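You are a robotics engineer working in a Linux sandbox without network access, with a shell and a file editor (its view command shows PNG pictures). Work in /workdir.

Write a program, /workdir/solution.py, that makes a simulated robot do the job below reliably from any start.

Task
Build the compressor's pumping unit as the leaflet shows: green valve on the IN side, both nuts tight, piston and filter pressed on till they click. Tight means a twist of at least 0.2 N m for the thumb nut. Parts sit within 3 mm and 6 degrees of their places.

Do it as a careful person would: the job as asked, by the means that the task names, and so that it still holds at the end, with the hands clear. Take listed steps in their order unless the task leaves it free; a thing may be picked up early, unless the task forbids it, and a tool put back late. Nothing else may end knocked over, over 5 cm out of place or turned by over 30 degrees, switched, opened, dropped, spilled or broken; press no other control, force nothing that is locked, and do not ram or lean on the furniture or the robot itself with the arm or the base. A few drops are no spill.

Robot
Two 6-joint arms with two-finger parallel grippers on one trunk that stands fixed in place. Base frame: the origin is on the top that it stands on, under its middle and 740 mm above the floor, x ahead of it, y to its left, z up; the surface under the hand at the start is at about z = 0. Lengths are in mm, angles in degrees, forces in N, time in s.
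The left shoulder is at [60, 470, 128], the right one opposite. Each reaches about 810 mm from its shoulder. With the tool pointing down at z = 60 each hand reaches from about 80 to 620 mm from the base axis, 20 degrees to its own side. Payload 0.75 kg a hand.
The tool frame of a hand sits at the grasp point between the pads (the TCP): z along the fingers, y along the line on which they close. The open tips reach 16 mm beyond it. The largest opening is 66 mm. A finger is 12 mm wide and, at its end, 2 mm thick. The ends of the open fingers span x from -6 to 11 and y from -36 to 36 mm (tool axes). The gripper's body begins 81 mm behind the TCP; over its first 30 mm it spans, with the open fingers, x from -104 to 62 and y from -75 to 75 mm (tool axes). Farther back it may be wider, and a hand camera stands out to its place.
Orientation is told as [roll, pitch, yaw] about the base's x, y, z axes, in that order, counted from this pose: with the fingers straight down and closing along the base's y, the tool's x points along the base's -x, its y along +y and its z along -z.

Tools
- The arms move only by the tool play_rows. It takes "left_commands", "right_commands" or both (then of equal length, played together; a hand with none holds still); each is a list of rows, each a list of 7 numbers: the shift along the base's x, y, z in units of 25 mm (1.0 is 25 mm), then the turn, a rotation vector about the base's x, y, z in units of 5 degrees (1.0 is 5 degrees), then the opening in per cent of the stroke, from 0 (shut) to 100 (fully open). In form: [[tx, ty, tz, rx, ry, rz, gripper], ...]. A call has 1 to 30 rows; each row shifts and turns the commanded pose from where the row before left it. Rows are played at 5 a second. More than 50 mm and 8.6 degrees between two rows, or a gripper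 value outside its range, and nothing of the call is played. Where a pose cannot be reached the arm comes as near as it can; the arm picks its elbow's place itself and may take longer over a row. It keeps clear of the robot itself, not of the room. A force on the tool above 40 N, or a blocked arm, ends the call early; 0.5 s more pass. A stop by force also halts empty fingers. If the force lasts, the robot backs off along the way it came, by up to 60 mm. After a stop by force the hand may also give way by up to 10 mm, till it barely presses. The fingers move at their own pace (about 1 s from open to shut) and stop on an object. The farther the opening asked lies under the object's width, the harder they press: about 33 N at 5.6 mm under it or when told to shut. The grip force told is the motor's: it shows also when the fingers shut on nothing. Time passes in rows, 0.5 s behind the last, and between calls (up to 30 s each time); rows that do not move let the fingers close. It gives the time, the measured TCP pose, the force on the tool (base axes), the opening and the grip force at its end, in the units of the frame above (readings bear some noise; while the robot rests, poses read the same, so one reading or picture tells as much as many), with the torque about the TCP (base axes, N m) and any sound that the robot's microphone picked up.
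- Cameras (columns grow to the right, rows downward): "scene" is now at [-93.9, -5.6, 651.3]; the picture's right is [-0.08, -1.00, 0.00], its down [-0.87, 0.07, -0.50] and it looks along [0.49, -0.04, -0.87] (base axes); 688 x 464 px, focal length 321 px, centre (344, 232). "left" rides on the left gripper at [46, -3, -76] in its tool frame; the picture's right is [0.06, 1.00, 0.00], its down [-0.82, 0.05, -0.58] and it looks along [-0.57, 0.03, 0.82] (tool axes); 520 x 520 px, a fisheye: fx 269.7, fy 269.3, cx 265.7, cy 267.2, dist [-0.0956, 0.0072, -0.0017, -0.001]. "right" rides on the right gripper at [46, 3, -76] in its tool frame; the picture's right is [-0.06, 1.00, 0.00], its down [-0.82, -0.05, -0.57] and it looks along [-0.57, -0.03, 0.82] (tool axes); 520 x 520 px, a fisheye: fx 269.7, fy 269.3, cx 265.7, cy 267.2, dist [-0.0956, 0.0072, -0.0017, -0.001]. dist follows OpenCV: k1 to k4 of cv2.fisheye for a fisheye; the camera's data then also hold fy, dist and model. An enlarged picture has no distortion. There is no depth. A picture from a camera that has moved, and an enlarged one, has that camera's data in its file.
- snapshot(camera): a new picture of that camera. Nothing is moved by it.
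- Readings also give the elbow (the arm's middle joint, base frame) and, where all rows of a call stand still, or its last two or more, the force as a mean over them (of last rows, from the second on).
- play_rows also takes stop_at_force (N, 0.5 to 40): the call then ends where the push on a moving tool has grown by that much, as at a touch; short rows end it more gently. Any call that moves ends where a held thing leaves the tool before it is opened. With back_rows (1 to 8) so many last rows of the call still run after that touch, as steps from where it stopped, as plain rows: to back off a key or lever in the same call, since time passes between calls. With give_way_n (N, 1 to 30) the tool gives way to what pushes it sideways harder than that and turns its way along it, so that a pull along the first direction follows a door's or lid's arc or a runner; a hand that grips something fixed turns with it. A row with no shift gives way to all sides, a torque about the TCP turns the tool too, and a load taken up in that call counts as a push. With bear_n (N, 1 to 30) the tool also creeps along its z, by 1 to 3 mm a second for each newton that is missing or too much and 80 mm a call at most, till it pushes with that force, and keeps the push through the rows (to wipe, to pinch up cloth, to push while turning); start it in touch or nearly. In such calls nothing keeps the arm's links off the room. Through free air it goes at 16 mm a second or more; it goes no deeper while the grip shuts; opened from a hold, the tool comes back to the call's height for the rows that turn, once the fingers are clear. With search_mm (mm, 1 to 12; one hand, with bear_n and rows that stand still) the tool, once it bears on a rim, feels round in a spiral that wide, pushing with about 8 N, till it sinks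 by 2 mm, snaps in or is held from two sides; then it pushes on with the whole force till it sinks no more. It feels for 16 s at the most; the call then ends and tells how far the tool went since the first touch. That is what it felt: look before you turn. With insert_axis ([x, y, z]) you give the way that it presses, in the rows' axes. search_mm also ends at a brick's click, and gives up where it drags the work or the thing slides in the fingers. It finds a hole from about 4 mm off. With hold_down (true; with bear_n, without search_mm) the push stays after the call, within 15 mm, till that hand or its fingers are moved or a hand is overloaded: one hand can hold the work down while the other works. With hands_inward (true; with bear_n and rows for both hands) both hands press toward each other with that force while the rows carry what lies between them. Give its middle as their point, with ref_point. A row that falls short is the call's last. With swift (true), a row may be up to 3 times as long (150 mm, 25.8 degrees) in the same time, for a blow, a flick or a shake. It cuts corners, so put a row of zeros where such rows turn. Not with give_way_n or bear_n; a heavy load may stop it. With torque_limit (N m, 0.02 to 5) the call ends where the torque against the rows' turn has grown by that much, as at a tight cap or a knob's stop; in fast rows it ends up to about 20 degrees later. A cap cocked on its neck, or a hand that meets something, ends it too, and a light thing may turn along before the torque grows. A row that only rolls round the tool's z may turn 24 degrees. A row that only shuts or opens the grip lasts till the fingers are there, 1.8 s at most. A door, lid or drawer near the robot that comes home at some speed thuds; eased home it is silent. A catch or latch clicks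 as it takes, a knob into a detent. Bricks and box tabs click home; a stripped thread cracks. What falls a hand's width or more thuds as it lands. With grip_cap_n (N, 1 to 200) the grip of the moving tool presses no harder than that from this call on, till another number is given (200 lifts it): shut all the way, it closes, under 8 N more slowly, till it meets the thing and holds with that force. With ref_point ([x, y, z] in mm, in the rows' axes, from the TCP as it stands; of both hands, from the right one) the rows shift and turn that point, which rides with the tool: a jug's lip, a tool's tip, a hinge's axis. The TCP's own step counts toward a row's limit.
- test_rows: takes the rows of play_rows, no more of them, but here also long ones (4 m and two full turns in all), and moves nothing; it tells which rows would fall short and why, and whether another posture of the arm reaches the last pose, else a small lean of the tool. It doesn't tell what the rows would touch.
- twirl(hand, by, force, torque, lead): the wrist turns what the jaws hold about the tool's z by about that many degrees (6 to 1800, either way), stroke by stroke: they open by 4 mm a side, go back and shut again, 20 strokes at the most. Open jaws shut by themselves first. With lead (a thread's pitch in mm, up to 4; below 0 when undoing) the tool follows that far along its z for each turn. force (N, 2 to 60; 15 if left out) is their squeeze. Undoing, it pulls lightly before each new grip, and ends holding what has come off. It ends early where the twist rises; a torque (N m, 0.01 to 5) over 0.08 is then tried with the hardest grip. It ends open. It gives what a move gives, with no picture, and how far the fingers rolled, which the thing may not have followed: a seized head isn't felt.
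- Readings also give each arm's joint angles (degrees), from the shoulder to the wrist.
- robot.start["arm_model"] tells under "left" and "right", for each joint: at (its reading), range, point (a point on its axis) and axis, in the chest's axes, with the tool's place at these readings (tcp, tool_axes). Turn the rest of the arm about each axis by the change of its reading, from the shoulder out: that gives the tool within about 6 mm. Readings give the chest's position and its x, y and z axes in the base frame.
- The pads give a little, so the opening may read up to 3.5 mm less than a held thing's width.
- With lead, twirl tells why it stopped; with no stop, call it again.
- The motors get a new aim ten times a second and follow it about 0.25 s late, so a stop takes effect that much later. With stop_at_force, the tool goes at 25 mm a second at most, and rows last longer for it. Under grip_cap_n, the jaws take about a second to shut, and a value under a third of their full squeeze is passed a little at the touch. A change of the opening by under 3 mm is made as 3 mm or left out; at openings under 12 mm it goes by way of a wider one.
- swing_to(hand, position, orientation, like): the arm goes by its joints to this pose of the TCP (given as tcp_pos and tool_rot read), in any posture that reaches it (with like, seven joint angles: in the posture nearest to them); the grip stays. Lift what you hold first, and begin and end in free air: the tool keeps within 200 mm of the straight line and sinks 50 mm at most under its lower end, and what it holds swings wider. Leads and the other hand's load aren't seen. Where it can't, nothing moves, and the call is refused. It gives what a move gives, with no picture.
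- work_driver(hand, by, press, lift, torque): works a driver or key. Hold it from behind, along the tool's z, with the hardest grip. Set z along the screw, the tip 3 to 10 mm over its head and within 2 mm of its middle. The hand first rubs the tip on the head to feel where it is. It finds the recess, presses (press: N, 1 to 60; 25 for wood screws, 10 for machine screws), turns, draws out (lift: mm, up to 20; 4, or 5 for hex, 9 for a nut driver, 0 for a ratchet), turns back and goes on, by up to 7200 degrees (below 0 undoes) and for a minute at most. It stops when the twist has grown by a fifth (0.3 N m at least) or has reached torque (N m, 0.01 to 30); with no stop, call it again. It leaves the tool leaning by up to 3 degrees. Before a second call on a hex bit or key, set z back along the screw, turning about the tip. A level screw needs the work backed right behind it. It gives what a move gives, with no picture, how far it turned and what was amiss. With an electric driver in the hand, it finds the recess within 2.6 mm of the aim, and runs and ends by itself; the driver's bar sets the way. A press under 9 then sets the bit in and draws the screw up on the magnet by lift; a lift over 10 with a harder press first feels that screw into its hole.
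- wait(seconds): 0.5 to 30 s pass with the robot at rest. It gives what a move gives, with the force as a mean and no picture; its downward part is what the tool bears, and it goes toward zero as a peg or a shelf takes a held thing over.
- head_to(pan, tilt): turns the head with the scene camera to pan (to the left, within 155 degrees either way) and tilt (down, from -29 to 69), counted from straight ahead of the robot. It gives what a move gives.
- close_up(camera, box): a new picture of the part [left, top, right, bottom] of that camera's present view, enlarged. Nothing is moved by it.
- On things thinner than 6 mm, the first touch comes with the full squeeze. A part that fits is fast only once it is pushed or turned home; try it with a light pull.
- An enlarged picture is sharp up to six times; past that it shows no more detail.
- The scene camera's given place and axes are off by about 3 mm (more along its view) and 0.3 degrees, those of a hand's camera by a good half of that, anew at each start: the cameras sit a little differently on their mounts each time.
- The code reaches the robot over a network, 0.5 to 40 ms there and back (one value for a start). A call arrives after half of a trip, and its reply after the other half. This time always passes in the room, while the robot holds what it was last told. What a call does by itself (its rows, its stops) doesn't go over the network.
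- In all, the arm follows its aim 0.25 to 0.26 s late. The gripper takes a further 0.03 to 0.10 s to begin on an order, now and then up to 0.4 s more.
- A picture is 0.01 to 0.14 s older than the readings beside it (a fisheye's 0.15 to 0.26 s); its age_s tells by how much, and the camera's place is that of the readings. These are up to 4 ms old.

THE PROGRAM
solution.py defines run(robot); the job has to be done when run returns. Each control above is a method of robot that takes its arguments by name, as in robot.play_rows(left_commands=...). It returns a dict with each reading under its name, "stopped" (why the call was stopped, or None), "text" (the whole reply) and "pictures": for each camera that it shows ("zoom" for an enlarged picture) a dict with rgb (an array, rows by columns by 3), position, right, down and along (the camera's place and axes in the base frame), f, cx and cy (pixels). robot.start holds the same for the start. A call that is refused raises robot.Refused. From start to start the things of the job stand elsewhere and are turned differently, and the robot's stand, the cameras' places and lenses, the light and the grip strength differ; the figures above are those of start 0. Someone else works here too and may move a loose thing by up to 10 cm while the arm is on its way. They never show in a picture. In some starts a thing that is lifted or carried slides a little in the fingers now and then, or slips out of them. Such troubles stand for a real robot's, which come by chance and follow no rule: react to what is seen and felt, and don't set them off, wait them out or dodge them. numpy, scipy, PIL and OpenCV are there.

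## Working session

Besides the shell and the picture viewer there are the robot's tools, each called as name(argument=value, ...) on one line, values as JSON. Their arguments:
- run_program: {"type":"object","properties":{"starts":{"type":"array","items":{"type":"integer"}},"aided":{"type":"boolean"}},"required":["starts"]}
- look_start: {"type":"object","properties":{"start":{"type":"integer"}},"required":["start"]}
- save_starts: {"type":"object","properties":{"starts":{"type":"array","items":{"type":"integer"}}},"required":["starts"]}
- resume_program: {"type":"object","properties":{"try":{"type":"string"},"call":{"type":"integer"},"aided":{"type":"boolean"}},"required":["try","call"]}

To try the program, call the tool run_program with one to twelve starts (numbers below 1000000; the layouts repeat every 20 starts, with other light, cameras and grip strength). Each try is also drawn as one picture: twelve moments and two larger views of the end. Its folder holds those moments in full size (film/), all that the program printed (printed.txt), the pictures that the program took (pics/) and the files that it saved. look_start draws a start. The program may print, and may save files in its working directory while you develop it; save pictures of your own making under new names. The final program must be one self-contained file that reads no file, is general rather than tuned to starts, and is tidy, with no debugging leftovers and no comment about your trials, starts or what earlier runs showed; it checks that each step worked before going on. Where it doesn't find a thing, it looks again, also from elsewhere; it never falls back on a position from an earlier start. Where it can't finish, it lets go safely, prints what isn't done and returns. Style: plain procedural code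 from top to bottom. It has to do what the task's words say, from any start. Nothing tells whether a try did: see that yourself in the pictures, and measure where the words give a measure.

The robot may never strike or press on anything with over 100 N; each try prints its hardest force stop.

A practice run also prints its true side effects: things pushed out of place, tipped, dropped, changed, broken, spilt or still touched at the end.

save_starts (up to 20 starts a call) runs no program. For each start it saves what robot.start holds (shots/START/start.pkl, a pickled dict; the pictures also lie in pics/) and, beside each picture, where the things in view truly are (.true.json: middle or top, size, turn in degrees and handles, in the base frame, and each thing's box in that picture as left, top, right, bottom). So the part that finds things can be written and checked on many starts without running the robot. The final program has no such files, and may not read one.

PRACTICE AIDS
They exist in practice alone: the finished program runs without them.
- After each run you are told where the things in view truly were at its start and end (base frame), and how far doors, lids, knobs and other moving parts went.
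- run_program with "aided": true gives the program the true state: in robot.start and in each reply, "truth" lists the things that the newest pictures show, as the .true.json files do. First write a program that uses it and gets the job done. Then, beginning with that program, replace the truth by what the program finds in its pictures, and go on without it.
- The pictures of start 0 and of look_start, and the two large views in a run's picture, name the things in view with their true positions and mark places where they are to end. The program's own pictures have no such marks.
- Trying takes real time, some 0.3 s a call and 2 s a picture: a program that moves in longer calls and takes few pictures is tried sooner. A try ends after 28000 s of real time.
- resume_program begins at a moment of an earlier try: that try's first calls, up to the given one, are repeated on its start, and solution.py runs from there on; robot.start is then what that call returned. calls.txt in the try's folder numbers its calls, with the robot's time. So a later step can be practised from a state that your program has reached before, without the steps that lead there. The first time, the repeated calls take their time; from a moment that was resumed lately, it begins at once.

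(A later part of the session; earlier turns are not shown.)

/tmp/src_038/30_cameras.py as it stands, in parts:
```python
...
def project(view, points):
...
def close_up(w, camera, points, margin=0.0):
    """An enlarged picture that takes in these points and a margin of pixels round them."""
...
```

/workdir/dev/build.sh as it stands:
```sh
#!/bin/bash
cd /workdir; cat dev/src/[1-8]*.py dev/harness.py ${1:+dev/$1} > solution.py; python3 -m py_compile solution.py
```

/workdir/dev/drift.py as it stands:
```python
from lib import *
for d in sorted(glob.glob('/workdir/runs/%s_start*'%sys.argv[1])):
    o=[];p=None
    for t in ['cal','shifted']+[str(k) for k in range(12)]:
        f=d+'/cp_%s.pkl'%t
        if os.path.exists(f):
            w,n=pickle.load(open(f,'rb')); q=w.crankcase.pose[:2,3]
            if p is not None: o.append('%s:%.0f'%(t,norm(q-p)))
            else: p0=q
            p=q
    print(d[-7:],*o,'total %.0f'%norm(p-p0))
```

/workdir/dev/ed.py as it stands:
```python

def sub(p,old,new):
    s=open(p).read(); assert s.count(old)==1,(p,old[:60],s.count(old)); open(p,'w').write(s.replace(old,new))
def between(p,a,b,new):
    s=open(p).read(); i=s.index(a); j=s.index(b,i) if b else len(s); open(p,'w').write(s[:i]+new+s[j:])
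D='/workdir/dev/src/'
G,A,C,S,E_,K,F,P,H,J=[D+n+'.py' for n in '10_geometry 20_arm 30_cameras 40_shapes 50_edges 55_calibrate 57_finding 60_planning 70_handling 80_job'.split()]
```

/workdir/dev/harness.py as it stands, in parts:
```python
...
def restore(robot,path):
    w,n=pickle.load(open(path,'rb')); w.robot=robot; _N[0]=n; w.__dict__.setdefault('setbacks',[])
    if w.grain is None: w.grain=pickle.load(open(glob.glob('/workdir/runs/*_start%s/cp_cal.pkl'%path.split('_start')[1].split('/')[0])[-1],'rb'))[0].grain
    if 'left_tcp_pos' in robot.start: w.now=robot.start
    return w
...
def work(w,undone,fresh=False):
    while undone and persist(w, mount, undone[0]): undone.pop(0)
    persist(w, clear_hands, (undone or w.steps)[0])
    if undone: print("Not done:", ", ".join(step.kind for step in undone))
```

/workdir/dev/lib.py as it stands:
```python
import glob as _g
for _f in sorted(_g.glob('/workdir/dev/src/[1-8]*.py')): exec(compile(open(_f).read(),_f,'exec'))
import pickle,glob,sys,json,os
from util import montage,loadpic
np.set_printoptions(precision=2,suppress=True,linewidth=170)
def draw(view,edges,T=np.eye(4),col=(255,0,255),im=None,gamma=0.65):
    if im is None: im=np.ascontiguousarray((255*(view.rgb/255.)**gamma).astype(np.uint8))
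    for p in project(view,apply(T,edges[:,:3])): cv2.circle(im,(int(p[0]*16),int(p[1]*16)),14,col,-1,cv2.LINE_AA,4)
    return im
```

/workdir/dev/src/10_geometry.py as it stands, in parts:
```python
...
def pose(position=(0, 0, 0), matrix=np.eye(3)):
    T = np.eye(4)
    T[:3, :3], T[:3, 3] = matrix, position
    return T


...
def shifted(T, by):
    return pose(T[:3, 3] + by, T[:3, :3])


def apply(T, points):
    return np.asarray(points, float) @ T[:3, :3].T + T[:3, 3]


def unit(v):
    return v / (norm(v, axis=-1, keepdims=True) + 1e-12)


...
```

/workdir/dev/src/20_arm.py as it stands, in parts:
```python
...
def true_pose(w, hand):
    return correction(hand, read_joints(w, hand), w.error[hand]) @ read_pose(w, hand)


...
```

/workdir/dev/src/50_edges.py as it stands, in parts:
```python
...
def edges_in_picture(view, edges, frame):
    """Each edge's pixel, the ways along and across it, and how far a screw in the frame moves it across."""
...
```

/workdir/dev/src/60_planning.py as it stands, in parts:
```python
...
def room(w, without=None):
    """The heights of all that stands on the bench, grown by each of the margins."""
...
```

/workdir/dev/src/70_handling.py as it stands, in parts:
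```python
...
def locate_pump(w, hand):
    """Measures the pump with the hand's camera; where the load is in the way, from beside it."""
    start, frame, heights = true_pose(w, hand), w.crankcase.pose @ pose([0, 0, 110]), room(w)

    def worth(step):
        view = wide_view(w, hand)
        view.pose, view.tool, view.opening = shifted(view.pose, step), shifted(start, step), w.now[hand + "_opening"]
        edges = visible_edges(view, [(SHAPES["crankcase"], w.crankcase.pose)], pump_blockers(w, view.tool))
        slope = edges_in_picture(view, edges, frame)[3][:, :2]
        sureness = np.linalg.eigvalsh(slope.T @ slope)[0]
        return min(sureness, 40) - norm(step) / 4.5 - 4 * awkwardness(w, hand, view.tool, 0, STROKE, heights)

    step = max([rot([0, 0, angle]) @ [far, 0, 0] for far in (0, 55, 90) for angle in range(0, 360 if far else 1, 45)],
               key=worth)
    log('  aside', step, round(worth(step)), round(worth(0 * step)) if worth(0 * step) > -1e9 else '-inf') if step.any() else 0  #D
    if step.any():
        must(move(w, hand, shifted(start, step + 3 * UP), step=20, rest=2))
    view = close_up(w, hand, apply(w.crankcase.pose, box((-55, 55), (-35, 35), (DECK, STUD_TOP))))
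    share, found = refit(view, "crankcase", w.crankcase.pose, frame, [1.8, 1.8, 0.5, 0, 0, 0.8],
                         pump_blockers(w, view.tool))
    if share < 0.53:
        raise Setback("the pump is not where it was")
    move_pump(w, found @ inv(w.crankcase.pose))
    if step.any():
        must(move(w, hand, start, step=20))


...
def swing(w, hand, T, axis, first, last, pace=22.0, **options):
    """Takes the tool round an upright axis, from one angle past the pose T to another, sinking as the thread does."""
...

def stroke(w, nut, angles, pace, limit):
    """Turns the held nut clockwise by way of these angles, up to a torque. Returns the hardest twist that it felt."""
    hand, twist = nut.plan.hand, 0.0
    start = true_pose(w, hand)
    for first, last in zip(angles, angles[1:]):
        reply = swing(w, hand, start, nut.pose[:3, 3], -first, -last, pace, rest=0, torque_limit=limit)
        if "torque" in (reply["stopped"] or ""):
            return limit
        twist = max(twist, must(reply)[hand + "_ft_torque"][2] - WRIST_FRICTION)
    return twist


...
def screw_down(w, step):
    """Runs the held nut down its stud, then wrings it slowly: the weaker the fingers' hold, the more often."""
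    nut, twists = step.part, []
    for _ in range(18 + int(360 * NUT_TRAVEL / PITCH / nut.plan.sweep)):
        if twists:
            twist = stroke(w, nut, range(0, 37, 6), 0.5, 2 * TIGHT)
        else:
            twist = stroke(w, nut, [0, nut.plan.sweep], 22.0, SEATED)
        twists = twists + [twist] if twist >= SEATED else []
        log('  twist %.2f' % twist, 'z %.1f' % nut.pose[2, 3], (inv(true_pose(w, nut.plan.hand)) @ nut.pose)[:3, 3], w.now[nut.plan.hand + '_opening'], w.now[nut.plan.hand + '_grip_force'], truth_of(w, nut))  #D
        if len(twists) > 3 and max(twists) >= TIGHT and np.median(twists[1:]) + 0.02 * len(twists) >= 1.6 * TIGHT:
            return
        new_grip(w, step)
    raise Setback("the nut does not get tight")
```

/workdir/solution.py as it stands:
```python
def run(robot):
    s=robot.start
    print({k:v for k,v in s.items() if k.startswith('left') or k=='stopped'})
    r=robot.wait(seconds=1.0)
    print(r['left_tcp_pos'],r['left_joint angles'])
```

View /tmp/m.png

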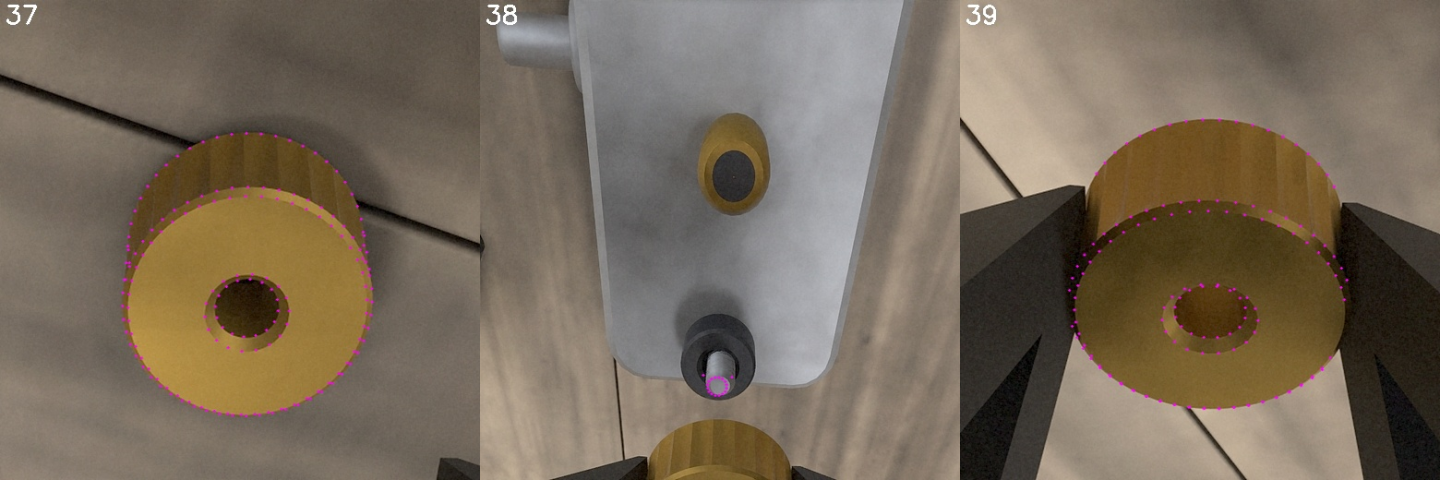

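```bash
cd /workdir; python3 - <<'EOF'
exec(open('/workdir/dev/ed.py').read())
sub(H,'''pose([0, 0, 110]), room(w)
''','''pose([0, 0, 110]), room(w)
    corners = apply(w.crankcase.pose, box((-55, 55), (-35, 35), (DECK, STUD_TOP)))
''')
sub(H,'''        slope = edges_in_picture(view, edges, frame)[3][:, :2]
''','''        (pixels, _, _, slope), bounds = edges_in_picture(view, edges, frame), project(view, corners)
        slope = slope[np.all((pixels > bounds.min(0)) & (pixels < bounds.max(0)), axis=1), :2]
''')
sub(H,'''    view = close_up(w, hand, apply(w.crankcase.pose, box((-55, 55), (-35, 35), (DECK, STUD_TOP))))
''','''    view = close_up(w, hand, corners)
''')
sub(H,'''def stroke(w, nut, angles, pace, limit):
    """Turns the held nut clockwise by way of these angles, up to a torque. Returns the hardest twist that it felt."""
    hand, twist = nut.plan.hand, 0.0
    start = true_pose(w, hand)
    for first, last in zip(angles, angles[1:]):
        reply = swing(w, hand, start, nut.pose[:3, 3], -first, -last, pace, rest=0, torque_limit=limit)
''','''def stroke(w, nut, angles, pace, limit, pull=0.0):
    """Turns the held nut clockwise by way of these angles, up to a torque. Returns the hardest twist that it felt."""
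    hand, twist = nut.plan.hand, 0.0
    start = shifted(true_pose(w, hand), pull)
    for first, last in zip(angles, angles[1:]):
        reply = swing(w, hand, start, nut.pose[:3, 3] + pull, -first, -last, pace, rest=0, torque_limit=limit)
''')
sub(H,'''    """Runs the held nut down its stud, then wrings it slowly: the weaker the fingers' hold, the more often."""
    nut, twists = step.part, []
''','''    """Runs the held nut down its stud, then wrings it slowly: the weaker the fingers' hold, the more often.

    The strokes pull against the way that the pump has crept."""
    nut, twists, home = step.part, [], step.part.pose[:3, 3].copy()
''')
sub(H,'''            twist = stroke(w, nut, [0, nut.plan.sweep], 22.0, SEATED)
''','''            crept = (nut.pose[:3, 3] - home) * [1, 1, 0]
            twist = stroke(w, nut, [0, nut.plan.sweep], 22.0, SEATED, -unit(crept) * min(norm(crept) / 2, 4))
''')
EOF
cat > dev/expG.py <<'EOF'
def run(robot):
    w=restore(robot,'/workdir/runs/059_start68/cp_9.pkl')
    work(w,w.steps[10:])
EOF
dev/build.sh expG.py
```

```text
(no output)
```

resume_program(try="059_start68", call=510)

```text
start 68: the program ran to its end; ended at 1279 s after 278 calls; force stops 0; side effects: none; picture: runs/062_start68/film.png
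truly, at the start (base frame, mm): cylinder liner middle [236.0, 152.0, 25.0], turned -22.0 degrees; finned cylinder middle [427.0, 205.0, 23.0], turned -116.0 degrees; valve plate middle [334.0, 245.0, 5.0], turned -100.0 degrees; inlet valve middle [272.0, -153.0, 10.0], turned 91.0 degrees; outlet valve middle [510.0, 65.0, 10.0], turned 118.0 degrees; cylinder head middle [391.0, -176.0, 18.0], turned -92.0 degrees; black spacer middle [321.0, -158.0, 4.0], turned 163.0 degrees; black spacer middle [238.0, -36.0, 4.0], turned 58.0 degrees; piston middle [493.0, 308.0, 14.0], turned 17.0 degrees; thumb nut middle [149.0, -68.0, 7.0], turned -76.0 degrees; thumb nut middle [341.0, -354.0, 7.0], turned -24.0 degrees; intake filter middle [440.0, 106.0, 15.0], turned -121.0 degrees; pump crankcase middle [330.0, 30.0, 81.0], turned -90.0 degrees; leaflet middle [652.0, -26.0, 133.0], turned -89.0 degrees
truly, at the end (base frame, mm): finned cylinder middle [315.0, 24.0, 89.0], turned 86.0 degrees; valve plate middle [316.0, 24.0, 117.0], turned -94.0 degrees; cylinder head middle [316.0, 23.0, 140.0], turned -94.0 degrees; black spacer middle [313.0, -10.0, 150.0], turned 174.0 degrees; thumb nut middle [319.0, 57.0, 160.0], turned 135.0 degrees; thumb nut middle [314.0, -10.0, 160.0], turned 87.0 degrees; intake filter middle [316.0, 23.0, 168.0], turned -115.0 degrees; pressure gauge middle [290.0, 673.0, 43.0], turned -90.0 degrees; regulator bonnet middle [405.0, 670.0, 32.0], turned -90.0 degrees; wooden stand middle [290.0, 725.0, 11.0], turned -90.0 degrees; blue coupler middle [290.0, 777.0, 34.0], turned -90.0 degrees; valve plunger middle [380.0, 800.0, 25.0], turned -90.0 degrees
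```

```bash
cd /workdir; grep -E "locate nut|twist|aside" runs/062_start68/log.txt | cut -c1-70 | paste - - | cut -c1-150
```

```text
[0]  locate nut [-0.3 -0.1  0.8] 0.99	  twist 0.00 z 160.9 [ 2.5 -0.8 17.8] 25.2 23.3 
[3]  locate nut [ 0.4 -0.2 -0.3] 0.99	  twist 0.00 z 160.3 [ 2.7  1.4 18. ] 25.2 27.8 
[4]  locate nut [-1.1 -1.9  0.3] 0.99	  twist 0.00 z 160.0 [ 1.9 -0.6 16.7] 25.2 28.2 
[5]  locate nut [-0.3 -0.3 -0.2] 0.99	  twist 0.03 z 159.4 [ 2.5 -0.1 16.4] 25.2 28.0 
[6]  locate nut [-0.3 -0.4  0. ] 0.99	  twist 0.00 z 159.0 [ 3.7 -0.  17.1] 25.2 27.6 
[7]  locate nut [-0.3 -0.7  0.2] 0.99	  twist 0.00 z 158.6 [ 3.   0.1 17.7] 25.2 28.3 
[8]  locate nut [-0.  -0.7 -0.2] 0.99	  twist 0.00 z 158.1 [ 2.3 -0.1 17.3] 25.2 27.0 
[9]  locate nut [-0.6 -0.7  0.1] 0.99	  twist 0.00 z 157.6 [ 2.7 -0.8 17.5] 25.2 28.3 
[10]  locate nut [-0.  -0.2  0.1] 0.99	  twist 0.00 z 157.3 [ 1.9 -0.6 14.1] 25.2 27.9 
[11]  locate nut [-0.3 -0.5  0.1] 1.0	  twist 0.00 z 156.8 [ 4.  -0.6 18.2] 25.2 22.9 
[12]  locate nut [-0.4  0.1 -0.3] 0.99	  twist 0.02 z 156.3 [ 4.9 -0.4 17.9] 25.2 28.0 
[13]  locate nut [ 0.1 -0.5  0. ] 0.99	  twist 0.00 z 155.8 [ 4.1 -0.8 17.5] 25.2 28.0 
[14]  locate nut [-0.   0.1 -0.1] 0.99	  twist 0.04 z 155.3 [ 2.1 -0.8 18.9] 25.2 28.3 
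[15]  locate nut [-0.3 -0.  -0.1] 0.99	  twist 0.12 z 154.8 [ 5.1  0.3 17.4] 24.9 27.7 
[16]  locate nut [-0.1 -0.6  0.2] 0.99	  twist 0.25 z 154.8 [ 3.3  0.6 15.3] 24.9 28.1 
[17]  locate nut [-0.4 -0.3 -0. ] 0.99	  twist 0.26 z 154.7 [ 3.3  0.9 18.3] 24.9 28.1 
[18]  locate nut [-0.4 -0.8  0.3] 1.0	  twist 0.26 z 154.7 [ 3.8  0.7 17.2] 24.9 28.2 
```

```bash
cd /workdir; dev/build.sh
```

```text
(no output)
```

run_program(starts=[116,100,101,103,104,106,109,110,111,114,115,117])

```text
start 116: the program ran to its end; ended at 428 s after 270 calls; force stops 0; side effects: none; picture: runs/063_start116/film.png
truly, at the start (base frame, mm): cylinder liner middle [323.0, 9.0, 25.0], turned 162.0 degrees; finned cylinder middle [251.0, 224.0, 23.0], turned -154.0 degrees; valve plate middle [47.0, 313.0, 5.0], turned -65.0 degrees; inlet valve middle [295.0, -266.0, 10.0], turned 86.0 degrees; outlet valve middle [245.0, -187.0, 10.0], turned 111.0 degrees; cylinder head middle [178.0, -221.0, 18.0], turned 87.0 degrees; black spacer middle [71.0, -181.0, 4.0], turned -67.0 degrees; black spacer middle [267.0, -19.0, 4.0], turned 127.0 degrees; piston middle [157.0, 229.0, 14.0], turned 172.0 degrees; thumb nut middle [151.0, -374.0, 7.0], turned 149.0 degrees; thumb nut middle [-48.0, -273.0, 7.0], turned -54.0 degrees; intake filter middle [2.0, -138.0, 15.0], turned -78.0 degrees; regulator bonnet middle [255.0, 620.0, 32.0], turned -90.0 degrees; pressure gauge middle [140.0, 623.0, 43.0], turned -90.0 degrees; pump crankcase middle [180.0, -20.0, 81.0], turned -90.0 degrees; valve plunger middle [230.0, 750.0, 25.0], turned -90.0 degrees
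truly, at the end (base frame, mm): cylinder liner middle [169.0, -17.0, 87.0], turned -139.0 degrees; finned cylinder middle [169.0, -17.0, 89.0], turned 90.0 degrees; valve plate middle [-35.0, 255.0, 5.0], turned -66.0 degrees; inlet valve middle [295.0, -266.0, 10.0], turned 86.0 degrees; outlet valve middle [245.0, -187.0, 10.0], turned 111.0 degrees; cylinder head middle [178.0, -221.0, 18.0], turned 87.0 degrees; black spacer middle [71.0, -181.0, 4.0], turned -67.0 degrees; black spacer middle [267.0, -19.0, 4.0], turned 127.0 degrees; piston middle [169.0, -18.0, 86.0], turned 128.0 degrees; thumb nut middle [151.0, -374.0, 7.0], turned 149.0 degrees; thumb nut middle [-48.0, -273.0, 7.0], turned -54.0 degrees; intake filter middle [2.0, -138.0, 15.0], turned -78.0 degrees; regulator bonnet middle [255.0, 620.0, 32.0], turned -90.0 degrees; pressure gauge middle [140.0, 623.0, 43.0], turned -90.0 degrees; wooden stand middle [140.0, 675.0, 11.0], turned -90.0 degrees; blue coupler middle [140.0, 727.0, 34.0], turned -90.0 degrees
Trouble with the valve plate: the valve plate is not where it was
Trouble with the valve plate: there is no valve plate that a hand can get at
Trouble with the valve plate: there is no valve plate that a hand can get at
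Trouble with the valve plate: there is no valve plate that a hand can get at
Trouble with the valve plate: there is no valve plate that a hand can get at
Trouble with the valve plate: there is no valve plate that a hand can get at
Trouble with the valve plate: there is no valve plate that a hand can get at
Trouble with the valve plate: there is no valve plate that a hand can get at
Not done: valve plate, green valve, red valve, head, spacer, spacer, nut, nut, filter

start 100: the program ran to its end; ended at 1370 s after 840 calls; force stops 0; side effects: none; picture: runs/063_start100/film.png
truly, at the start (base frame, mm): cylinder liner middle [447.0, 167.0, 25.0], turned 58.0 degrees; finned cylinder middle [386.0, 326.0, 23.0], turned 18.0 degrees; valve plate middle [451.0, -27.0, 5.0], turned -94.0 degrees; inlet valve middle [116.0, -75.0, 10.0], turned 42.0 degrees; outlet valve middle [219.0, -205.0, 10.0], turned -43.0 degrees; cylinder head middle [205.0, -332.0, 18.0], turned -13.0 degrees; black spacer middle [298.0, -91.0, 4.0], turned -96.0 degrees; black spacer middle [463.0, -229.0, 4.0], turned -155.0 degrees; piston middle [268.0, 235.0, 14.0], turned 77.0 degrees; thumb nut middle [272.0, -201.0, 7.0], turned 159.0 degrees; thumb nut middle [211.0, -28.0, 7.0], turned -103.0 degrees; intake filter middle [203.0, -82.0, 15.0], turned -14.0 degrees; pump crankcase middle [330.0, 30.0, 81.0], turned -90.0 degrees; leaflet middle [626.0, 60.0, 133.0], turned -97.0 degrees
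truly, at the end (base frame, mm): finned cylinder middle [317.0, 25.0, 89.0], turned 86.0 degrees; valve plate middle [317.0, 24.0, 117.0], turned -94.0 degrees; cylinder head middle [316.0, 23.0, 140.0], turned 86.0 degrees; black spacer middle [314.0, -10.0, 150.0], turned -68.0 degrees; black spacer middle [319.0, 58.0, 150.0], turned -145.0 degrees; thumb nut middle [315.0, -10.0, 160.0], turned -139.0 degrees; thumb nut middle [319.0, 58.0, 160.0], turned 63.0 degrees; intake filter middle [316.0, 23.0, 168.0], turned 54.0 degrees; pressure gauge middle [290.0, 673.0, 43.0], turned -90.0 degrees; regulator bonnet middle [405.0, 670.0, 32.0], turned -90.0 degrees; wooden stand middle [290.0, 725.0, 11.0], turned -90.0 degrees
Trouble with the nut: the pump is not where it was

start 101: the program ran to its end; ended at 3093 s after 1922 calls; force stops 0; side effects: none; picture: runs/063_start101/film.png
truly, at the start (base frame, mm): cylinder liner middle [87.0, 198.0, 25.0], turned -176.0 degrees; finned cylinder middle [393.0, 225.0, 23.0], turned -110.0 degrees; valve plate middle [259.0, 354.0, 5.0], turned 2.0 degrees; inlet valve middle [202.0, -225.0, 10.0], turned 93.0 degrees; outlet valve middle [391.0, -127.0, 10.0], turned -68.0 degrees; cylinder head middle [420.0, -9.0, 18.0], turned 176.0 degrees; black spacer middle [432.0, -102.0, 4.0], turned -64.0 degrees; black spacer middle [387.0, 61.0, 4.0], turned 120.0 degrees; piston middle [423.0, 367.0, 14.0], turned 152.0 degrees; thumb nut middle [298.0, -59.0, 7.0], turned 39.0 degrees; thumb nut middle [373.0, -171.0, 7.0], turned -155.0 degrees; intake filter middle [337.0, -261.0, 15.0], turned 168.0 degrees; pump crankcase middle [280.0, 80.0, 81.0], turned -90.0 degrees; leaflet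 middle [605.0, 98.0, 133.0], turned -97.0 degrees
truly, at the end (base frame, mm): finned cylinder middle [269.0, 82.0, 89.0], turned -89.0 degrees; valve plate middle [269.0, 80.0, 117.0], turned -91.0 degrees; cylinder head middle [269.0, 80.0, 140.0], turned -91.0 degrees; black spacer middle [269.0, 48.0, 150.0], turned -42.0 degrees; thumb nut middle [270.0, 115.0, 161.0], turned 31.0 degrees; thumb nut middle [373.0, -171.0, 7.0], turned -155.0 degrees; intake filter middle [337.0, -261.0, 15.0], turned 168.0 degrees; pressure gauge middle [240.0, 723.0, 43.0], turned -90.0 degrees; regulator bonnet middle [355.0, 720.0, 32.0], turned -90.0 degrees; wooden stand middle [240.0, 775.0, 11.0], turned -90.0 degrees
Trouble with the spacer: stopped in row 3 (right hand): the held thing left the tool; the commanded pose 
Trouble with the nut: stopped in row 5 (left hand): the held thing left the tool; the commanded pose i
Trouble with the nut: the pump is not where it was
Trouble with the nut: the nut does not get tight
Trouble with the nut: the nut does not get tight
Trouble with the nut: the nut does not get tight
Trouble with the nut: the nut does not get tight
Trouble with the nut: the nut does not get tight
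Trouble with the nut: the nut does not get tight
Not done: nut, nut, filter

start 103: the program ran to its end; ended at 1268 s after 744 calls; force stops 0; side effects: none; picture: runs/063_start103/film.png
truly, at the start (base frame, mm): cylinder liner middle [251.0, 226.0, 25.0], turned -49.0 degrees; finned cylinder middle [359.0, 438.0, 23.0], turned -170.0 degrees; valve plate middle [219.0, 361.0, 5.0], turned 59.0 degrees; inlet valve middle [132.0, -100.0, 10.0], turned 164.0 degrees; outlet valve middle [269.0, -163.0, 10.0], turned -118.0 degrees; cylinder head middle [91.0, -210.0, 18.0], turned 157.0 degrees; black spacer middle [325.0, -279.0, 4.0], turned 143.0 degrees; black spacer middle [348.0, -73.0, 4.0], turned 167.0 degrees; piston middle [325.0, 269.0, 14.0], turned 48.0 degrees; thumb nut middle [232.0, -66.0, 7.0], turned 81.0 degrees; thumb nut middle [410.0, -1.0, 7.0], turned 142.0 degrees; intake filter middle [183.0, -180.0, 15.0], turned 172.0 degrees; pump crankcase middle [280.0, 80.0, 81.0], turned -90.0 degrees; leaflet middle [576.0, 172.0, 133.0], turned -92.0 degrees
truly, at the end (base frame, mm): finned cylinder middle [269.0, 81.0, 89.0], turned 88.0 degrees; valve plate middle [269.0, 81.0, 117.0], turned -91.0 degrees; cylinder head middle [268.0, 80.0, 140.0], turned 89.0 degrees; thumb nut middle [270.0, 114.0, 160.0], turned -162.0 degrees; thumb nut middle [268.0, 46.0, 160.0], turned -98.0 degrees; intake filter middle [268.0, 80.0, 168.0], turned 29.0 degrees; pressure gauge middle [240.0, 723.0, 43.0], turned -90.0 degrees; regulator bonnet middle [355.0, 720.0, 32.0], turned -90.0 degrees; wooden stand middle [240.0, 775.0, 11.0], turned -90.0 degrees; blue coupler middle [240.0, 827.0, 34.0], turned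 -90.0 degrees
Trouble with the valve plate: stopped in row 4 (left hand): the held thing left the tool; the commanded pose i
Trouble with the nut: the pump is not where it was

start 104: the program ran to its end; ended at 1721 s after 1109 calls; force stops 0; side effects: none; picture: runs/063_start104/film.png
truly, at the start (base frame, mm): cylinder liner middle [201.0, 357.0, 25.0], turned 50.0 degrees; finned cylinder middle [162.0, 238.0, 23.0], turned -25.0 degrees; valve plate middle [259.0, 74.0, 5.0], turned -157.0 degrees; inlet valve middle [114.0, -220.0, 10.0], turned -148.0 degrees; outlet valve middle [157.0, 137.0, 10.0], turned -38.0 degrees; cylinder head middle [240.0, -163.0, 18.0], turned 26.0 degrees; black spacer middle [22.0, 123.0, 4.0], turned -8.0 degrees; black spacer middle [-49.0, -198.0, 4.0], turned -2.0 degrees; piston middle [39.0, 286.0, 14.0], turned 106.0 degrees; thumb nut middle [236.0, -69.0, 7.0], turned 157.0 degrees; thumb nut middle [420.0, -219.0, 7.0], turned -144.0 degrees; intake filter middle [128.0, -274.0, 15.0], turned -156.0 degrees; leaflet middle [452.0, 52.0, 133.0], turned -96.0 degrees
truly, at the end (base frame, mm): finned cylinder middle [150.0, 30.0, 89.0], turned 88.0 degrees; valve plate middle [151.0, 29.0, 117.0], turned 88.0 degrees; cylinder head middle [151.0, 30.0, 140.0], turned 88.0 degrees; thumb nut middle [152.0, 64.0, 160.0], turned 92.0 degrees; thumb nut middle [149.0, -4.0, 160.0], turned -69.0 degrees; intake filter middle [151.0, 30.0, 168.0], turned 44.0 degrees; regulator bonnet middle [205.0, 670.0, 32.0], turned -90.0 degrees; wooden stand middle [90.0, 725.0, 11.0], turned -90.0 degrees; valve plunger middle [180.0, 800.0, 25.0], turned -90.0 degrees
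Trouble with the piston: stopped in row 5 (left hand): the held thing left the tool; the commanded pose i
Trouble with the finned cylinder: stopped in row 4 (left hand): the held thing left the tool; the commanded pose i
Trouble with the head: stopped in row 5 (left hand): the held thing left the tool; the commanded pose i

start 106: the program ran to its end; ended at 1411 s after 819 calls; force stops 0; side effects: none; picture: runs/063_start106/film.png
truly, at the start (base frame, mm): cylinder liner middle [308.0, 386.0, 25.0], turned -10.0 degrees; finned cylinder middle [330.0, 199.0, 23.0], turned -54.0 degrees; valve plate middle [85.0, 236.0, 5.0], turned -8.0 degrees; inlet valve middle [270.0, -282.0, 10.0], turned 117.0 degrees; outlet valve middle [372.0, -167.0, 10.0], turned -100.0 degrees; cylinder head middle [477.0, -306.0, 18.0], turned 90.0 degrees; black spacer middle [172.0, -308.0, 4.0], turned 168.0 degrees; black spacer middle [308.0, -121.0, 4.0], turned 63.0 degrees; piston middle [261.0, 100.0, 14.0], turned 158.0 degrees; thumb nut middle [328.0, -329.0, 7.0], turned -132.0 degrees; thumb nut middle [323.0, -188.0, 7.0], turned -88.0 degrees; intake filter middle [352.0, -78.0, 15.0], turned 2.0 degrees; pump crankcase middle [230.0, -20.0, 81.0], turned -90.0 degrees; leaflet middle [520.0, -11.0, 133.0], turned -95.0 degrees
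truly, at the end (base frame, mm): finned cylinder middle [219.0, -20.0, 89.0], turned -91.0 degrees; valve plate middle [219.0, -20.0, 117.0], turned 88.0 degrees; cylinder head middle [219.0, -21.0, 140.0], turned -92.0 degrees; piston middle [219.0, -21.0, 86.0], turned 140.0 degrees; thumb nut middle [220.0, 13.0, 160.0], turned 29.0 degrees; thumb nut middle [218.0, -55.0, 160.0], turned 49.0 degrees; intake filter middle [219.0, -21.0, 168.0], turned -169.0 degrees; pressure gauge middle [190.0, 623.0, 43.0], turned -90.0 degrees; regulator bonnet middle [305.0, 620.0, 32.0], turned -90.0 degrees; wooden stand middle [190.0, 675.0, 11.0], turned -90.0 degrees; blue coupler middle [190.0, 727.0, 34.0], turned -90.0 degrees; valve plunger middle [280.0, 750.0, 25.0], turned -90.0 degrees
Trouble with the valve plate: the valve plate is not where it was

start 109: the program ran to its end; ended at 1253 s after 728 calls; force stops 0; side effects: none; picture: runs/063_start109/film.png
truly, at the start (base frame, mm): cylinder liner middle [191.0, 205.0, 25.0], turned -37.0 degrees; finned cylinder middle [290.0, 317.0, 23.0], turned 162.0 degrees; valve plate middle [335.0, 82.0, 5.0], turned 78.0 degrees; inlet valve middle [317.0, -127.0, 10.0], turned 49.0 degrees; outlet valve middle [379.0, -138.0, 10.0], turned -26.0 degrees; cylinder head middle [197.0, -460.0, 18.0], turned -85.0 degrees; black spacer middle [482.0, -245.0, 4.0], turned 31.0 degrees; black spacer middle [271.0, -169.0, 4.0], turned 152.0 degrees; piston middle [157.0, -190.0, 14.0], turned -142.0 degrees; thumb nut middle [95.0, -124.0, 7.0], turned -12.0 degrees; thumb nut middle [321.0, -440.0, 7.0], turned 83.0 degrees; intake filter middle [238.0, -214.0, 15.0], turned 0.0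 degrees; leaflet middle [521.0, 15.0, 133.0], turned -92.0 degrees; pump crankcase middle [230.0, -70.0, 81.0], turned -90.0 degrees
truly, at the end (base frame, mm): cylinder liner middle [219.0, -68.0, 87.0], turned -53.0 degrees; finned cylinder middle [219.0, -67.0, 89.0], turned -91.0 degrees; valve plate middle [219.0, -69.0, 117.0], turned 89.0 degrees; inlet valve middle [219.0, -57.0, 126.0], turned 123.0 degrees; outlet valve middle [219.0, -80.0, 126.0], turned -86.0 degrees; cylinder head middle [219.0, -69.0, 140.0], turned 89.0 degrees; black spacer middle [219.0, -102.0, 150.0], turned -180.0 degrees; piston middle [219.0, -68.0, 86.0], turned 95.0 degrees; thumb nut middle [219.0, -102.0, 160.0], turned 171.0 degrees; thumb nut middle [220.0, -34.0, 160.0], turned -96.0 degrees; intake filter middle [219.0, -69.0, 168.0], turned -17.0 degrees; pressure gauge middle [190.0, 573.0, 43.0], turned -90.0 degrees; regulator bonnet middle [305.0, 570.0, 32.0], turned -90.0 degrees; wooden stand middle [190.0, 625.0, 11.0], turned -90.0 degrees; blue coupler middle [190.0, 677.0, 34.0], turned -90.0 degrees; valve plunger middle [280.0, 700.0, 25.0], turned -90.0 degrees
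Trouble with the piston: the piston is not where it was

start 110: the program ran to its end; ended at 1136 s after 687 calls; force stops 0; side effects: none; picture: runs/063_start110/film.png
truly, at the start (base frame, mm): cylinder liner middle [256.0, 205.0, 25.0], turned -145.0 degrees; finned cylinder middle [319.0, 16.0, 23.0], turned -163.0 degrees; valve plate middle [172.0, 132.0, 5.0], turned -1.0 degrees; inlet valve middle [394.0, -170.0, 10.0], turned -18.0 degrees; outlet valve middle [301.0, -344.0, 10.0], turned -114.0 degrees; cylinder head middle [428.0, -409.0, 18.0], turned -176.0 degrees; black spacer middle [205.0, -461.0, 4.0], turned 4.0 degrees; black spacer middle [408.0, -12.0, 4.0], turned -22.0 degrees; piston middle [44.0, 187.0, 14.0], turned 105.0 degrees; thumb nut middle [173.0, -391.0, 7.0], turned -83.0 degrees; thumb nut middle [304.0, -404.0, 7.0], turned 107.0 degrees; intake filter middle [112.0, -70.0, 15.0], turned -50.0 degrees; regulator bonnet middle [305.0, 520.0, 32.0], turned -90.0 degrees; pressure gauge middle [190.0, 523.0, 43.0], turned -90.0 degrees; valve plunger middle [280.0, 650.0, 25.0], turned -90.0 degrees; wooden stand middle [190.0, 575.0, 11.0], turned -90.0 degrees
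truly, at the end (base frame, mm): cylinder liner middle [219.0, -120.0, 87.0], turned -146.0 degrees; finned cylinder middle [219.0, -120.0, 89.0], turned -91.0 degrees; valve plate middle [218.0, -121.0, 117.0], turned 90.0 degrees; inlet valve middle [218.0, -109.0, 126.0], turned 26.0 degrees; cylinder head middle [218.0, -121.0, 140.0], turned -91.0 degrees; black spacer middle [219.0, -154.0, 150.0], turned -18.0 degrees; piston middle [219.0, -121.0, 86.0], turned 179.0 degrees; thumb nut middle [219.0, -155.0, 160.0], turned 53.0 degrees; thumb nut middle [219.0, -87.0, 160.0], turned 12.0 degrees; intake filter middle [218.0, -121.0, 168.0], turned 169.0 degrees; pressure gauge middle [190.0, 523.0, 43.0], turned -90.0 degrees; regulator bonnet middle [305.0, 520.0, 32.0], turned -90.0 degrees; blue coupler middle [190.0, 627.0, 34.0], turned -90.0 degrees; wooden stand middle [190.0, 575.0, 11.0], turned -90.0 degrees; valve plunger middle [280.0, 650.0, 25.0], turned -90.0 degrees; regulator block middle [210.0, 800.0, 19.0], turned -90.0 degrees

start 111: the program ran to its end; ended at 1317 s after 816 calls; force stops 0; side effects: none; picture: runs/063_start111/film.png
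truly, at the start (base frame, mm): cylinder liner middle [142.0, 114.0, 25.0], turned -6.0 degrees; finned cylinder middle [464.0, 52.0, 23.0], turned 95.0 degrees; valve plate middle [425.0, 331.0, 5.0], turned 81.0 degrees; inlet valve middle [337.0, -331.0, 10.0], turned -173.0 degrees; outlet valve middle [354.0, 197.0, 10.0], turned 37.0 degrees; cylinder head middle [146.0, -101.0, 18.0], turned -177.0 degrees; black spacer middle [458.0, 154.0, 4.0], turned 8.0 degrees; black spacer middle [362.0, -142.0, 4.0], turned -73.0 degrees; piston middle [309.0, 320.0, 14.0], turned 167.0 degrees; thumb nut middle [247.0, -207.0, 7.0], turned 170.0 degrees; thumb nut middle [388.0, -244.0, 7.0], turned -6.0 degrees; intake filter middle [268.0, -93.0, 15.0], turned 163.0 degrees; pump crankcase middle [330.0, 30.0, 81.0], turned -90.0 degrees; leaflet middle [666.0, 52.0, 133.0], turned -89.0 degrees
truly, at the end (base frame, mm): finned cylinder middle [320.0, 33.0, 89.0], turned -90.0 degrees; valve plate middle [320.0, 33.0, 117.0], turned 90.0 degrees; cylinder head middle [321.0, 32.0, 140.0], turned 90.0 degrees; black spacer middle [321.0, -2.0, 150.0], turned -58.0 degrees; thumb nut middle [320.0, 66.0, 160.0], turned -67.0 degrees; thumb nut middle [320.0, -2.0, 160.0], turned 68.0 degrees; intake filter middle [321.0, 32.0, 168.0], turned -20.0 degrees; pressure gauge middle [290.0, 673.0, 43.0], turned -90.0 degrees; regulator bonnet middle [405.0, 670.0, 32.0], turned -90.0 degrees; wooden stand middle [290.0, 725.0, 11.0], turned -90.0 degrees; blue coupler middle [290.0, 777.0, 34.0], turned -90.0 degrees; valve plunger middle [380.0, 800.0, 25.0], turned -90.0 degrees

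start 114: the program ran to its end; ended at 1327 s after 784 calls; force stops 0; side effects: none; picture: runs/063_start114/film.png
truly, at the start (base frame, mm): cylinder liner middle [471.0, 250.0, 25.0], turned 35.0 degrees; finned cylinder middle [356.0, 258.0, 23.0], turned -150.0 degrees; valve plate middle [456.0, 130.0, 5.0], turned -79.0 degrees; inlet valve middle [480.0, 39.0, 10.0], turned -82.0 degrees; outlet valve middle [293.0, -167.0, 10.0], turned -102.0 degrees; cylinder head middle [399.0, -288.0, 18.0], turned 164.0 degrees; black spacer middle [133.0, -261.0, 4.0], turned -141.0 degrees; black spacer middle [210.0, -160.0, 4.0], turned 36.0 degrees; piston middle [255.0, 155.0, 14.0], turned 67.0 degrees; thumb nut middle [488.0, -33.0, 7.0], turned 127.0 degrees; thumb nut middle [295.0, -249.0, 7.0], turned -123.0 degrees; intake filter middle [460.0, -108.0, 15.0], turned 101.0 degrees; pump crankcase middle [330.0, 30.0, 81.0], turned -90.0 degrees; leaflet middle [648.0, -26.0, 133.0], turned -86.0 degrees
truly, at the end (base frame, mm): finned cylinder middle [318.0, 30.0, 89.0], turned -92.0 degrees; valve plate middle [317.0, 30.0, 117.0], turned -92.0 degrees; cylinder head middle [318.0, 29.0, 140.0], turned -92.0 degrees; black spacer middle [317.0, -4.0, 150.0], turned -160.0 degrees; thumb nut middle [319.0, 64.0, 160.0], turned -157.0 degrees; thumb nut middle [316.0, -4.0, 160.0], turned -58.0 degrees; intake filter middle [318.0, 29.0, 168.0], turned -75.0 degrees; pressure gauge middle [290.0, 673.0, 43.0], turned -90.0 degrees; regulator bonnet middle [405.0, 670.0, 32.0], turned -90.0 degrees; wooden stand middle [290.0, 725.0, 11.0], turned -90.0 degrees; valve plunger middle [380.0, 800.0, 25.0], turned -90.0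 degrees
Trouble with the filter: the filter is not where it was

start 115: the program ran to its end; ended at 1174 s after 724 calls; force stops 0; side effects: none; picture: runs/063_start115/film.png
truly, at the start (base frame, mm): cylinder liner middle [274.0, 287.0, 25.0], turned 38.0 degrees; finned cylinder middle [317.0, 185.0, 23.0], turned 43.0 degrees; valve plate middle [66.0, 139.0, 5.0], turned -50.0 degrees; inlet valve middle [233.0, -250.0, 10.0], turned 170.0 degrees; outlet valve middle [116.0, -248.0, 10.0], turned 106.0 degrees; cylinder head middle [351.0, -14.0, 18.0], turned 113.0 degrees; black spacer middle [109.0, -85.0, 4.0], turned -85.0 degrees; black spacer middle [330.0, -155.0, 4.0], turned -50.0 degrees; piston middle [215.0, 176.0, 14.0], turned -110.0 degrees; thumb nut middle [114.0, 37.0, 7.0], turned 53.0 degrees; thumb nut middle [324.0, -290.0, 7.0], turned 162.0 degrees; intake filter middle [250.0, -185.0, 15.0], turned -100.0 degrees; pump crankcase middle [230.0, 30.0, 81.0], turned -90.0 degrees; leaflet middle [550.0, -52.0, 133.0], turned -81.0 degrees
truly, at the end (base frame, mm): finned cylinder middle [221.0, -8.0, 89.0], turned -92.0 degrees; valve plate middle [222.0, -7.0, 117.0], turned -92.0 degrees; cylinder head middle [222.0, -8.0, 140.0], turned 88.0 degrees; thumb nut middle [221.0, -42.0, 160.0], turned -175.0 degrees; thumb nut middle [223.0, 26.0, 160.0], turned -38.0 degrees; intake filter middle [222.0, -8.0, 168.0], turned 60.0 degrees; pressure gauge middle [190.0, 673.0, 43.0], turned -90.0 degrees; regulator bonnet middle [305.0, 670.0, 32.0], turned -90.0 degrees; wooden stand middle [190.0, 725.0, 11.0], turned -90.0 degrees; blue coupler middle [190.0, 777.0, 34.0], turned -90.0 degrees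; valve plunger middle [280.0, 800.0, 25.0], turned -90.0 degrees
Trouble with the valve plate: the valve plate is not where it was

start 117: the program ran to its end; ended at 1358 s after 808 calls; force stops 0; side effects: none; picture: runs/063_start117/film.png
truly, at the start (base frame, mm): cylinder liner middle [117.0, 104.0, 25.0], turned 48.0 degrees; finned cylinder middle [266.0, 470.0, 23.0], turned 118.0 degrees; valve plate middle [258.0, 303.0, 5.0], turned -86.0 degrees; inlet valve middle [460.0, 16.0, 10.0], turned -37.0 degrees; outlet valve middle [395.0, 187.0, 10.0], turned -126.0 degrees; cylinder head middle [147.0, -122.0, 18.0], turned 23.0 degrees; black spacer middle [387.0, 29.0, 4.0], turned 58.0 degrees; black spacer middle [427.0, -89.0, 4.0], turned 132.0 degrees; piston middle [362.0, 471.0, 14.0], turned 20.0 degrees; thumb nut middle [138.0, -259.0, 7.0], turned -49.0 degrees; thumb nut middle [157.0, 10.0, 7.0], turned 5.0 degrees; intake filter middle [361.0, -65.0, 15.0], turned -20.0 degrees; pump crankcase middle [280.0, 80.0, 81.0], turned -90.0 degrees; leaflet middle [601.0, 153.0, 133.0], turned -88.0 degrees
truly, at the end (base frame, mm): finned cylinder middle [267.0, 75.0, 89.0], turned 87.0 degrees; valve plate middle [269.0, 75.0, 117.0], turned -93.0 degrees; cylinder head middle [268.0, 74.0, 140.0], turned -93.0 degrees; thumb nut middle [266.0, 41.0, 160.0], turned -72.0 degrees; thumb nut middle [270.0, 109.0, 160.0], turned 90.0 degrees; intake filter middle [268.0, 74.0, 168.0], turned -79.0 degrees; pressure gauge middle [240.0, 723.0, 43.0], turned -90.0 degrees; regulator bonnet middle [355.0, 720.0, 32.0], turned -90.0 degrees; wooden stand middle [240.0, 775.0, 11.0], turned -90.0 degrees
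Trouble with the valve plate: the valve plate is not where it was
```

```bash
cd /workdir; python3 dev/drift.py 063; for s in 100 101 103; do grep -B4 "pump is not where" runs/063_start$s/log.txt | cut -c1-130; done; grep -c aside runs/063_start*/log.txt | tr '\n' ' '; echo; grep -n -E "^nut|twist|##|>> |foot at|seated" runs/063_start101/log.txt | sed -n '28,100p' | cut -c1-120
```

```text
tart100 0:1 1:0 2:1 3:1 4:1 5:1 6:1 7:1 8:0 9:0 10:8 11:2 total 6
tart101 0:1 1:1 2:1 3:1 4:0 5:0 6:0 7:1 8:0 total 1
tart103 0:1 1:0 2:1 3:1 4:0 5:0 6:2 7:1 8:1 9:1 10:1 11:1 total 1
tart104 shifted:31 0:1 1:1 2:1 3:2 4:2 5:1 6:0 7:1 8:1 9:2 10:3 11:0 total 30
tart106 0:1 1:0 2:0 3:1 4:1 5:0 6:0 7:0 8:0 9:1 10:2 11:2 total 1
tart109 0:1 1:1 2:1 3:2 4:0 5:0 6:0 7:0 8:0 9:0 10:1 11:1 total 2
tart110 0:1 1:0 2:1 3:1 4:0 5:0 6:1 7:0 8:1 9:2 10:0 11:1 total 1
tart111 0:2 1:0 2:0 3:3 4:1 5:1 6:1 7:1 8:0 9:1 10:4 11:2 total 3
tart114 0:1 1:0 2:1 3:3 4:1 5:1 6:1 7:0 8:0 9:3 10:4 11:2 total 2
tart115 shifted:41 0:1 1:1 2:1 3:3 4:1 5:0 6:1 7:1 8:0 9:1 10:0 11:1 total 39
tart116 0:1 1:1 2:1 total 0
tart117 0:2 1:1 2:0 3:0 4:0 5:0 6:2 7:1 8:1 9:1 10:6 11:2 total 5
[37]  locate nut [0.2 0.9 0.4] 0.97
  settle [-0.4  1.8  9.4] [-0.3  1.6 -1.7] [-0.3 -1.   2.1]
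  gripped 25.1 20.7 [-0.4 -0.9  0.9]
[38]  fit crankcase [0. 0. 0.] [0. 0. 0.] [-0.02, -0.06] 0
## Trouble with the nut: the pump is not where it was
[45]  locate nut [0.1 0.4 0.8] 1.0
  settle [-2.4  1.6  7.8] [-0.5  0.2 -1.8]
  gripped 24.8 26.6 [-0.3  0.4 -2.1]
[46]  fit crankcase [0. 0. 0.] [0. 0. 0.] [-0.02, -0.06] 0
## Trouble with the nut: the pump is not where it was
[38]  locate nut [0.7 0.9 1. ] 1.0
  settle [-1.9 -1.6 10.5] [0.2 0.3 0.3]
  gripped 24.8 32.8 [ 0.2  0.7 -2. ]
[39]  fit crankcase [0. 0. 0.] [0. 0. 0.] [-0.02, -0.06] 0
## Trouble with the nut: the pump is not where it was
runs/063_start100/log.txt:4 runs/063_start101/log.txt:8 runs/063_start103/log.txt:4 runs/063_start104/log.txt:4 runs/063_start106/log.txt:4 runs/063_start109/log.txt:5 runs/063_start110/log.txt:3 runs/063_start111/log.txt:3 runs/063_start114/log.txt:3 runs/063_start115/log.txt:4 runs/063_start116/log.txt:1 runs/063_start117/log.txt:5 
132:nut left leans 5/5 cost 0.1/2.2 True 300  t 611.2 call 376
137:## Trouble with the nut: the pump is not where it was
141:nut left leans 5/5 cost 0.0/2.2 True 300  t 679.6 call 415
149:  foot at [-0.3 -0.5  3.8]
150:  twist 0.00 z 160.7 [ 4.2 -0.7 16.3] 24.6 31.7 
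153:  twist 0.00 z 158.7 [ 1.4  1.  17.3] 24.6 26.3 
156:  twist 0.00 z 156.6 [ 2.2 -0.2 17.2] 24.8 26.7 
159:  twist 0.00 z 155.5 [ 2.8 -0.5 16.5] 24.8 26.6 
162:  twist 0.00 z 154.8 [ 2.4  1.4 18.7] 24.9 26.5 
165:  twist 0.00 z 154.5 [ 3.4 -0.4 16.3] 24.9 26.6 
168:  twist 0.00 z 154.5 [ 2.   0.1 17.5] 24.8 32.5 
171:  twist 0.00 z 154.5 [ 2.9  1.  16.6] 24.9 27.0 
174:  twist 0.00 z 154.5 [ 2.4  0.1 17.5] 24.9 26.6 
177:  twist 0.00 z 154.5 [ 2.  -0.2 17.4] 24.9 26.9 
180:  twist 0.00 z 154.5 [ 2.4  0.6 17.4] 25.1 26.3 
183:  twist 0.00 z 154.4 [ 3.5 -0.8 16.1] 24.9 32.7 
186:  twist 0.00 z 154.5 [ 4.1 -0.1 16. ] 25.1 26.6 
189:  twist 0.00 z 154.5 [ 2.6  0.9 17.1] 25.1 26.8 
192:  twist 0.00 z 154.5 [ 3.2 -0.3 15.8] 24.9 32.9 
195:  twist 0.00 z 154.5 [ 3.2  0.1 17.3] 25.1 26.2 
198:  twist 0.00 z 154.5 [ 2.8  0.1 17.4] 25.1 26.7 
201:  twist 0.01 z 154.5 [ 3.8  0.1 17. ] 25.1 26.2 
204:  twist 0.00 z 154.5 [ 2.7  0.8 16.4] 24.9 32.7 
207:  twist 0.00 z 154.4 [ 3.1 -0.4 17.6] 25.1 27.3 
210:  twist 0.00 z 154.5 [ 2.4  0.7 16.9] 25.1 26.6 
213:  twist 0.00 z 154.5 [ 2.7 -0.2 16.5] 24.9 32.6 
216:  twist 0.00 z 154.4 [ 2.2  0.3 18.2] 25.1 27.3 
219:  twist 0.00 z 154.5 [ 2.8  0.6 17.4] 25.1 25.9 
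222:  twist 0.00 z 154.5 [ 1.9 -0.4 15.8] 25.1 25.9 
225:## Trouble with the nut: the nut does not get tight
229:[77]  seated 0.0 [ 0.  -0.2  0.2] 0.97 172
230:[78]  seated 6.0 [ 0.  -0.3 -5.7] 0.98 172
233:  twist 0.00 z 154.7 [ 2.7  0.4 18.4] 25.1 26.4 
236:  twist 0.00 z 154.6 [ 3.3  0.3 17.4] 24.9 32.9 
239:  twist 0.00 z 154.7 [ 2.7 -0.2 17.1] 25.1 27.0 
242:  twist 0.00 z 154.8 [ 2.9  0.  17.2] 25.1 26.5 
245:  twist 0.00 z 154.5 [ 3.4  0.1 16.7] 24.9 32.8 
248:  twist 0.00 z 154.7 [ 3.3 -0.1 16.3] 24.9 26.4 
251:  twist 0.00 z 154.6 [ 2.6  0.5 17.3] 25.1 26.6 
254:  twist 0.00 z 154.6 [ 3.5 -0.2 15.4] 25.1 26.4 
257:  twist 0.00 z 154.7 [ 3.   0.1 16.3] 25.1 26.1 
260:  twist 0.01 z 154.6 [ 2.1 -0.1 19.1] 24.9 32.5 
263:  twist 0.00 z 154.7 [ 1.7  0.8 17.2] 25.1 26.7 
266:  twist 0.01 z 154.7 [ 2.5 -0.2 16.6] 25.1 26.7 
269:  twist 0.00 z 154.6 [ 3.6 -0.3 16. ] 25.1 26.4 
272:  twist 0.00 z 154.5 [ 2.9  0.3 19.4] 24.9 32.7 
275:  twist 0.00 z 154.7 [ 2.7  0.  16. ] 25.1 26.4 
278:  twist 0.01 z 154.6 [ 3.2  0.4 18.3] 25.1 26.0 
281:  twist 0.00 z 154.7 [ 3.9  0.2 15.4] 24.9 32.7 
284:  twist 0.00 z 154.6 [ 4.5 -0.5 16.7] 25.1 26.3 
287:  twist 0.00 z 154.6 [ 2.3  0.7 16.4] 25.1 26.6 
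290:  twist 0.00 z 154.6 [ 3.1  0.3 16.6] 24.9 32.9 
293:  twist 0.00 z 154.6 [ 2.5 -0.3 17.7] 25.1 26.8 
296:  twist 0.01 z 154.6 [ 2.7  0.3 17.2] 24.9 32.7 
299:  twist 0.00 z 154.7 [ 2.5  0.2 17. ] 24.9 25.7 
302:  twist 0.00 z 154.7 [ 2.9 -0.2 17.9] 24.8 32.9 
305:  twist 0.01 z 154.7 [ 2.2  0.3 17.3] 24.9 26.7 
308:## Trouble with the nut: the nut does not get tight
312:[105]  seated 0.0 [ 0.2 -0.5  0.1] 0.98 172
313:[106]  seated 6.0 [ 0.2 -0.5 -5.7] 0.98 172
316:  twist 0.00 z 154.6 [ 2.9 -0.1 18.9] 24.9 26.7 
319:  twist 0.00 z 154.5 [ 2.4 -0.3 16.5] 24.9 26.6 
322:  twist 0.00 z 154.6 [ 3.6  0.1 16.3] 24.9 26.5 
325:  twist 0.00 z 154.7 [ 3.1  0.2 17.2] 24.9 26.4 
328:  twist 0.00 z 154.7 [ 2.6  0.4 17.4] 24.8 32.6 
331:  twist 0.01 z 154.6 [ 2.6 -0.2 17.8] 24.9 26.5 
334:  twist 0.00 z 154.7 [ 2.3  1.2 17.6] 24.8 32.9 
337:  twist 0.00 z 154.7 [ 3.2  0.2 16.8] 24.9 26.3 
340:  twist 0.00 z 154.6 [ 2.7 -0.4 16.7] 24.8 32.4 
343:  twist 0.00 z 154.6 [ 1.9  0.3 17.2] 24.6 32.3 
346:  twist 0.00 z 154.5 [ 2.9  0.3 17.1] 24.8 27.0 
349:  twist 0.00 z 154.6 [ 2.8 -0.3 16.4] 24.8 32.8 
352:  twist 0.00 z 154.6 [ 2.8  0.7 17.4] 24.8 26.7 
```

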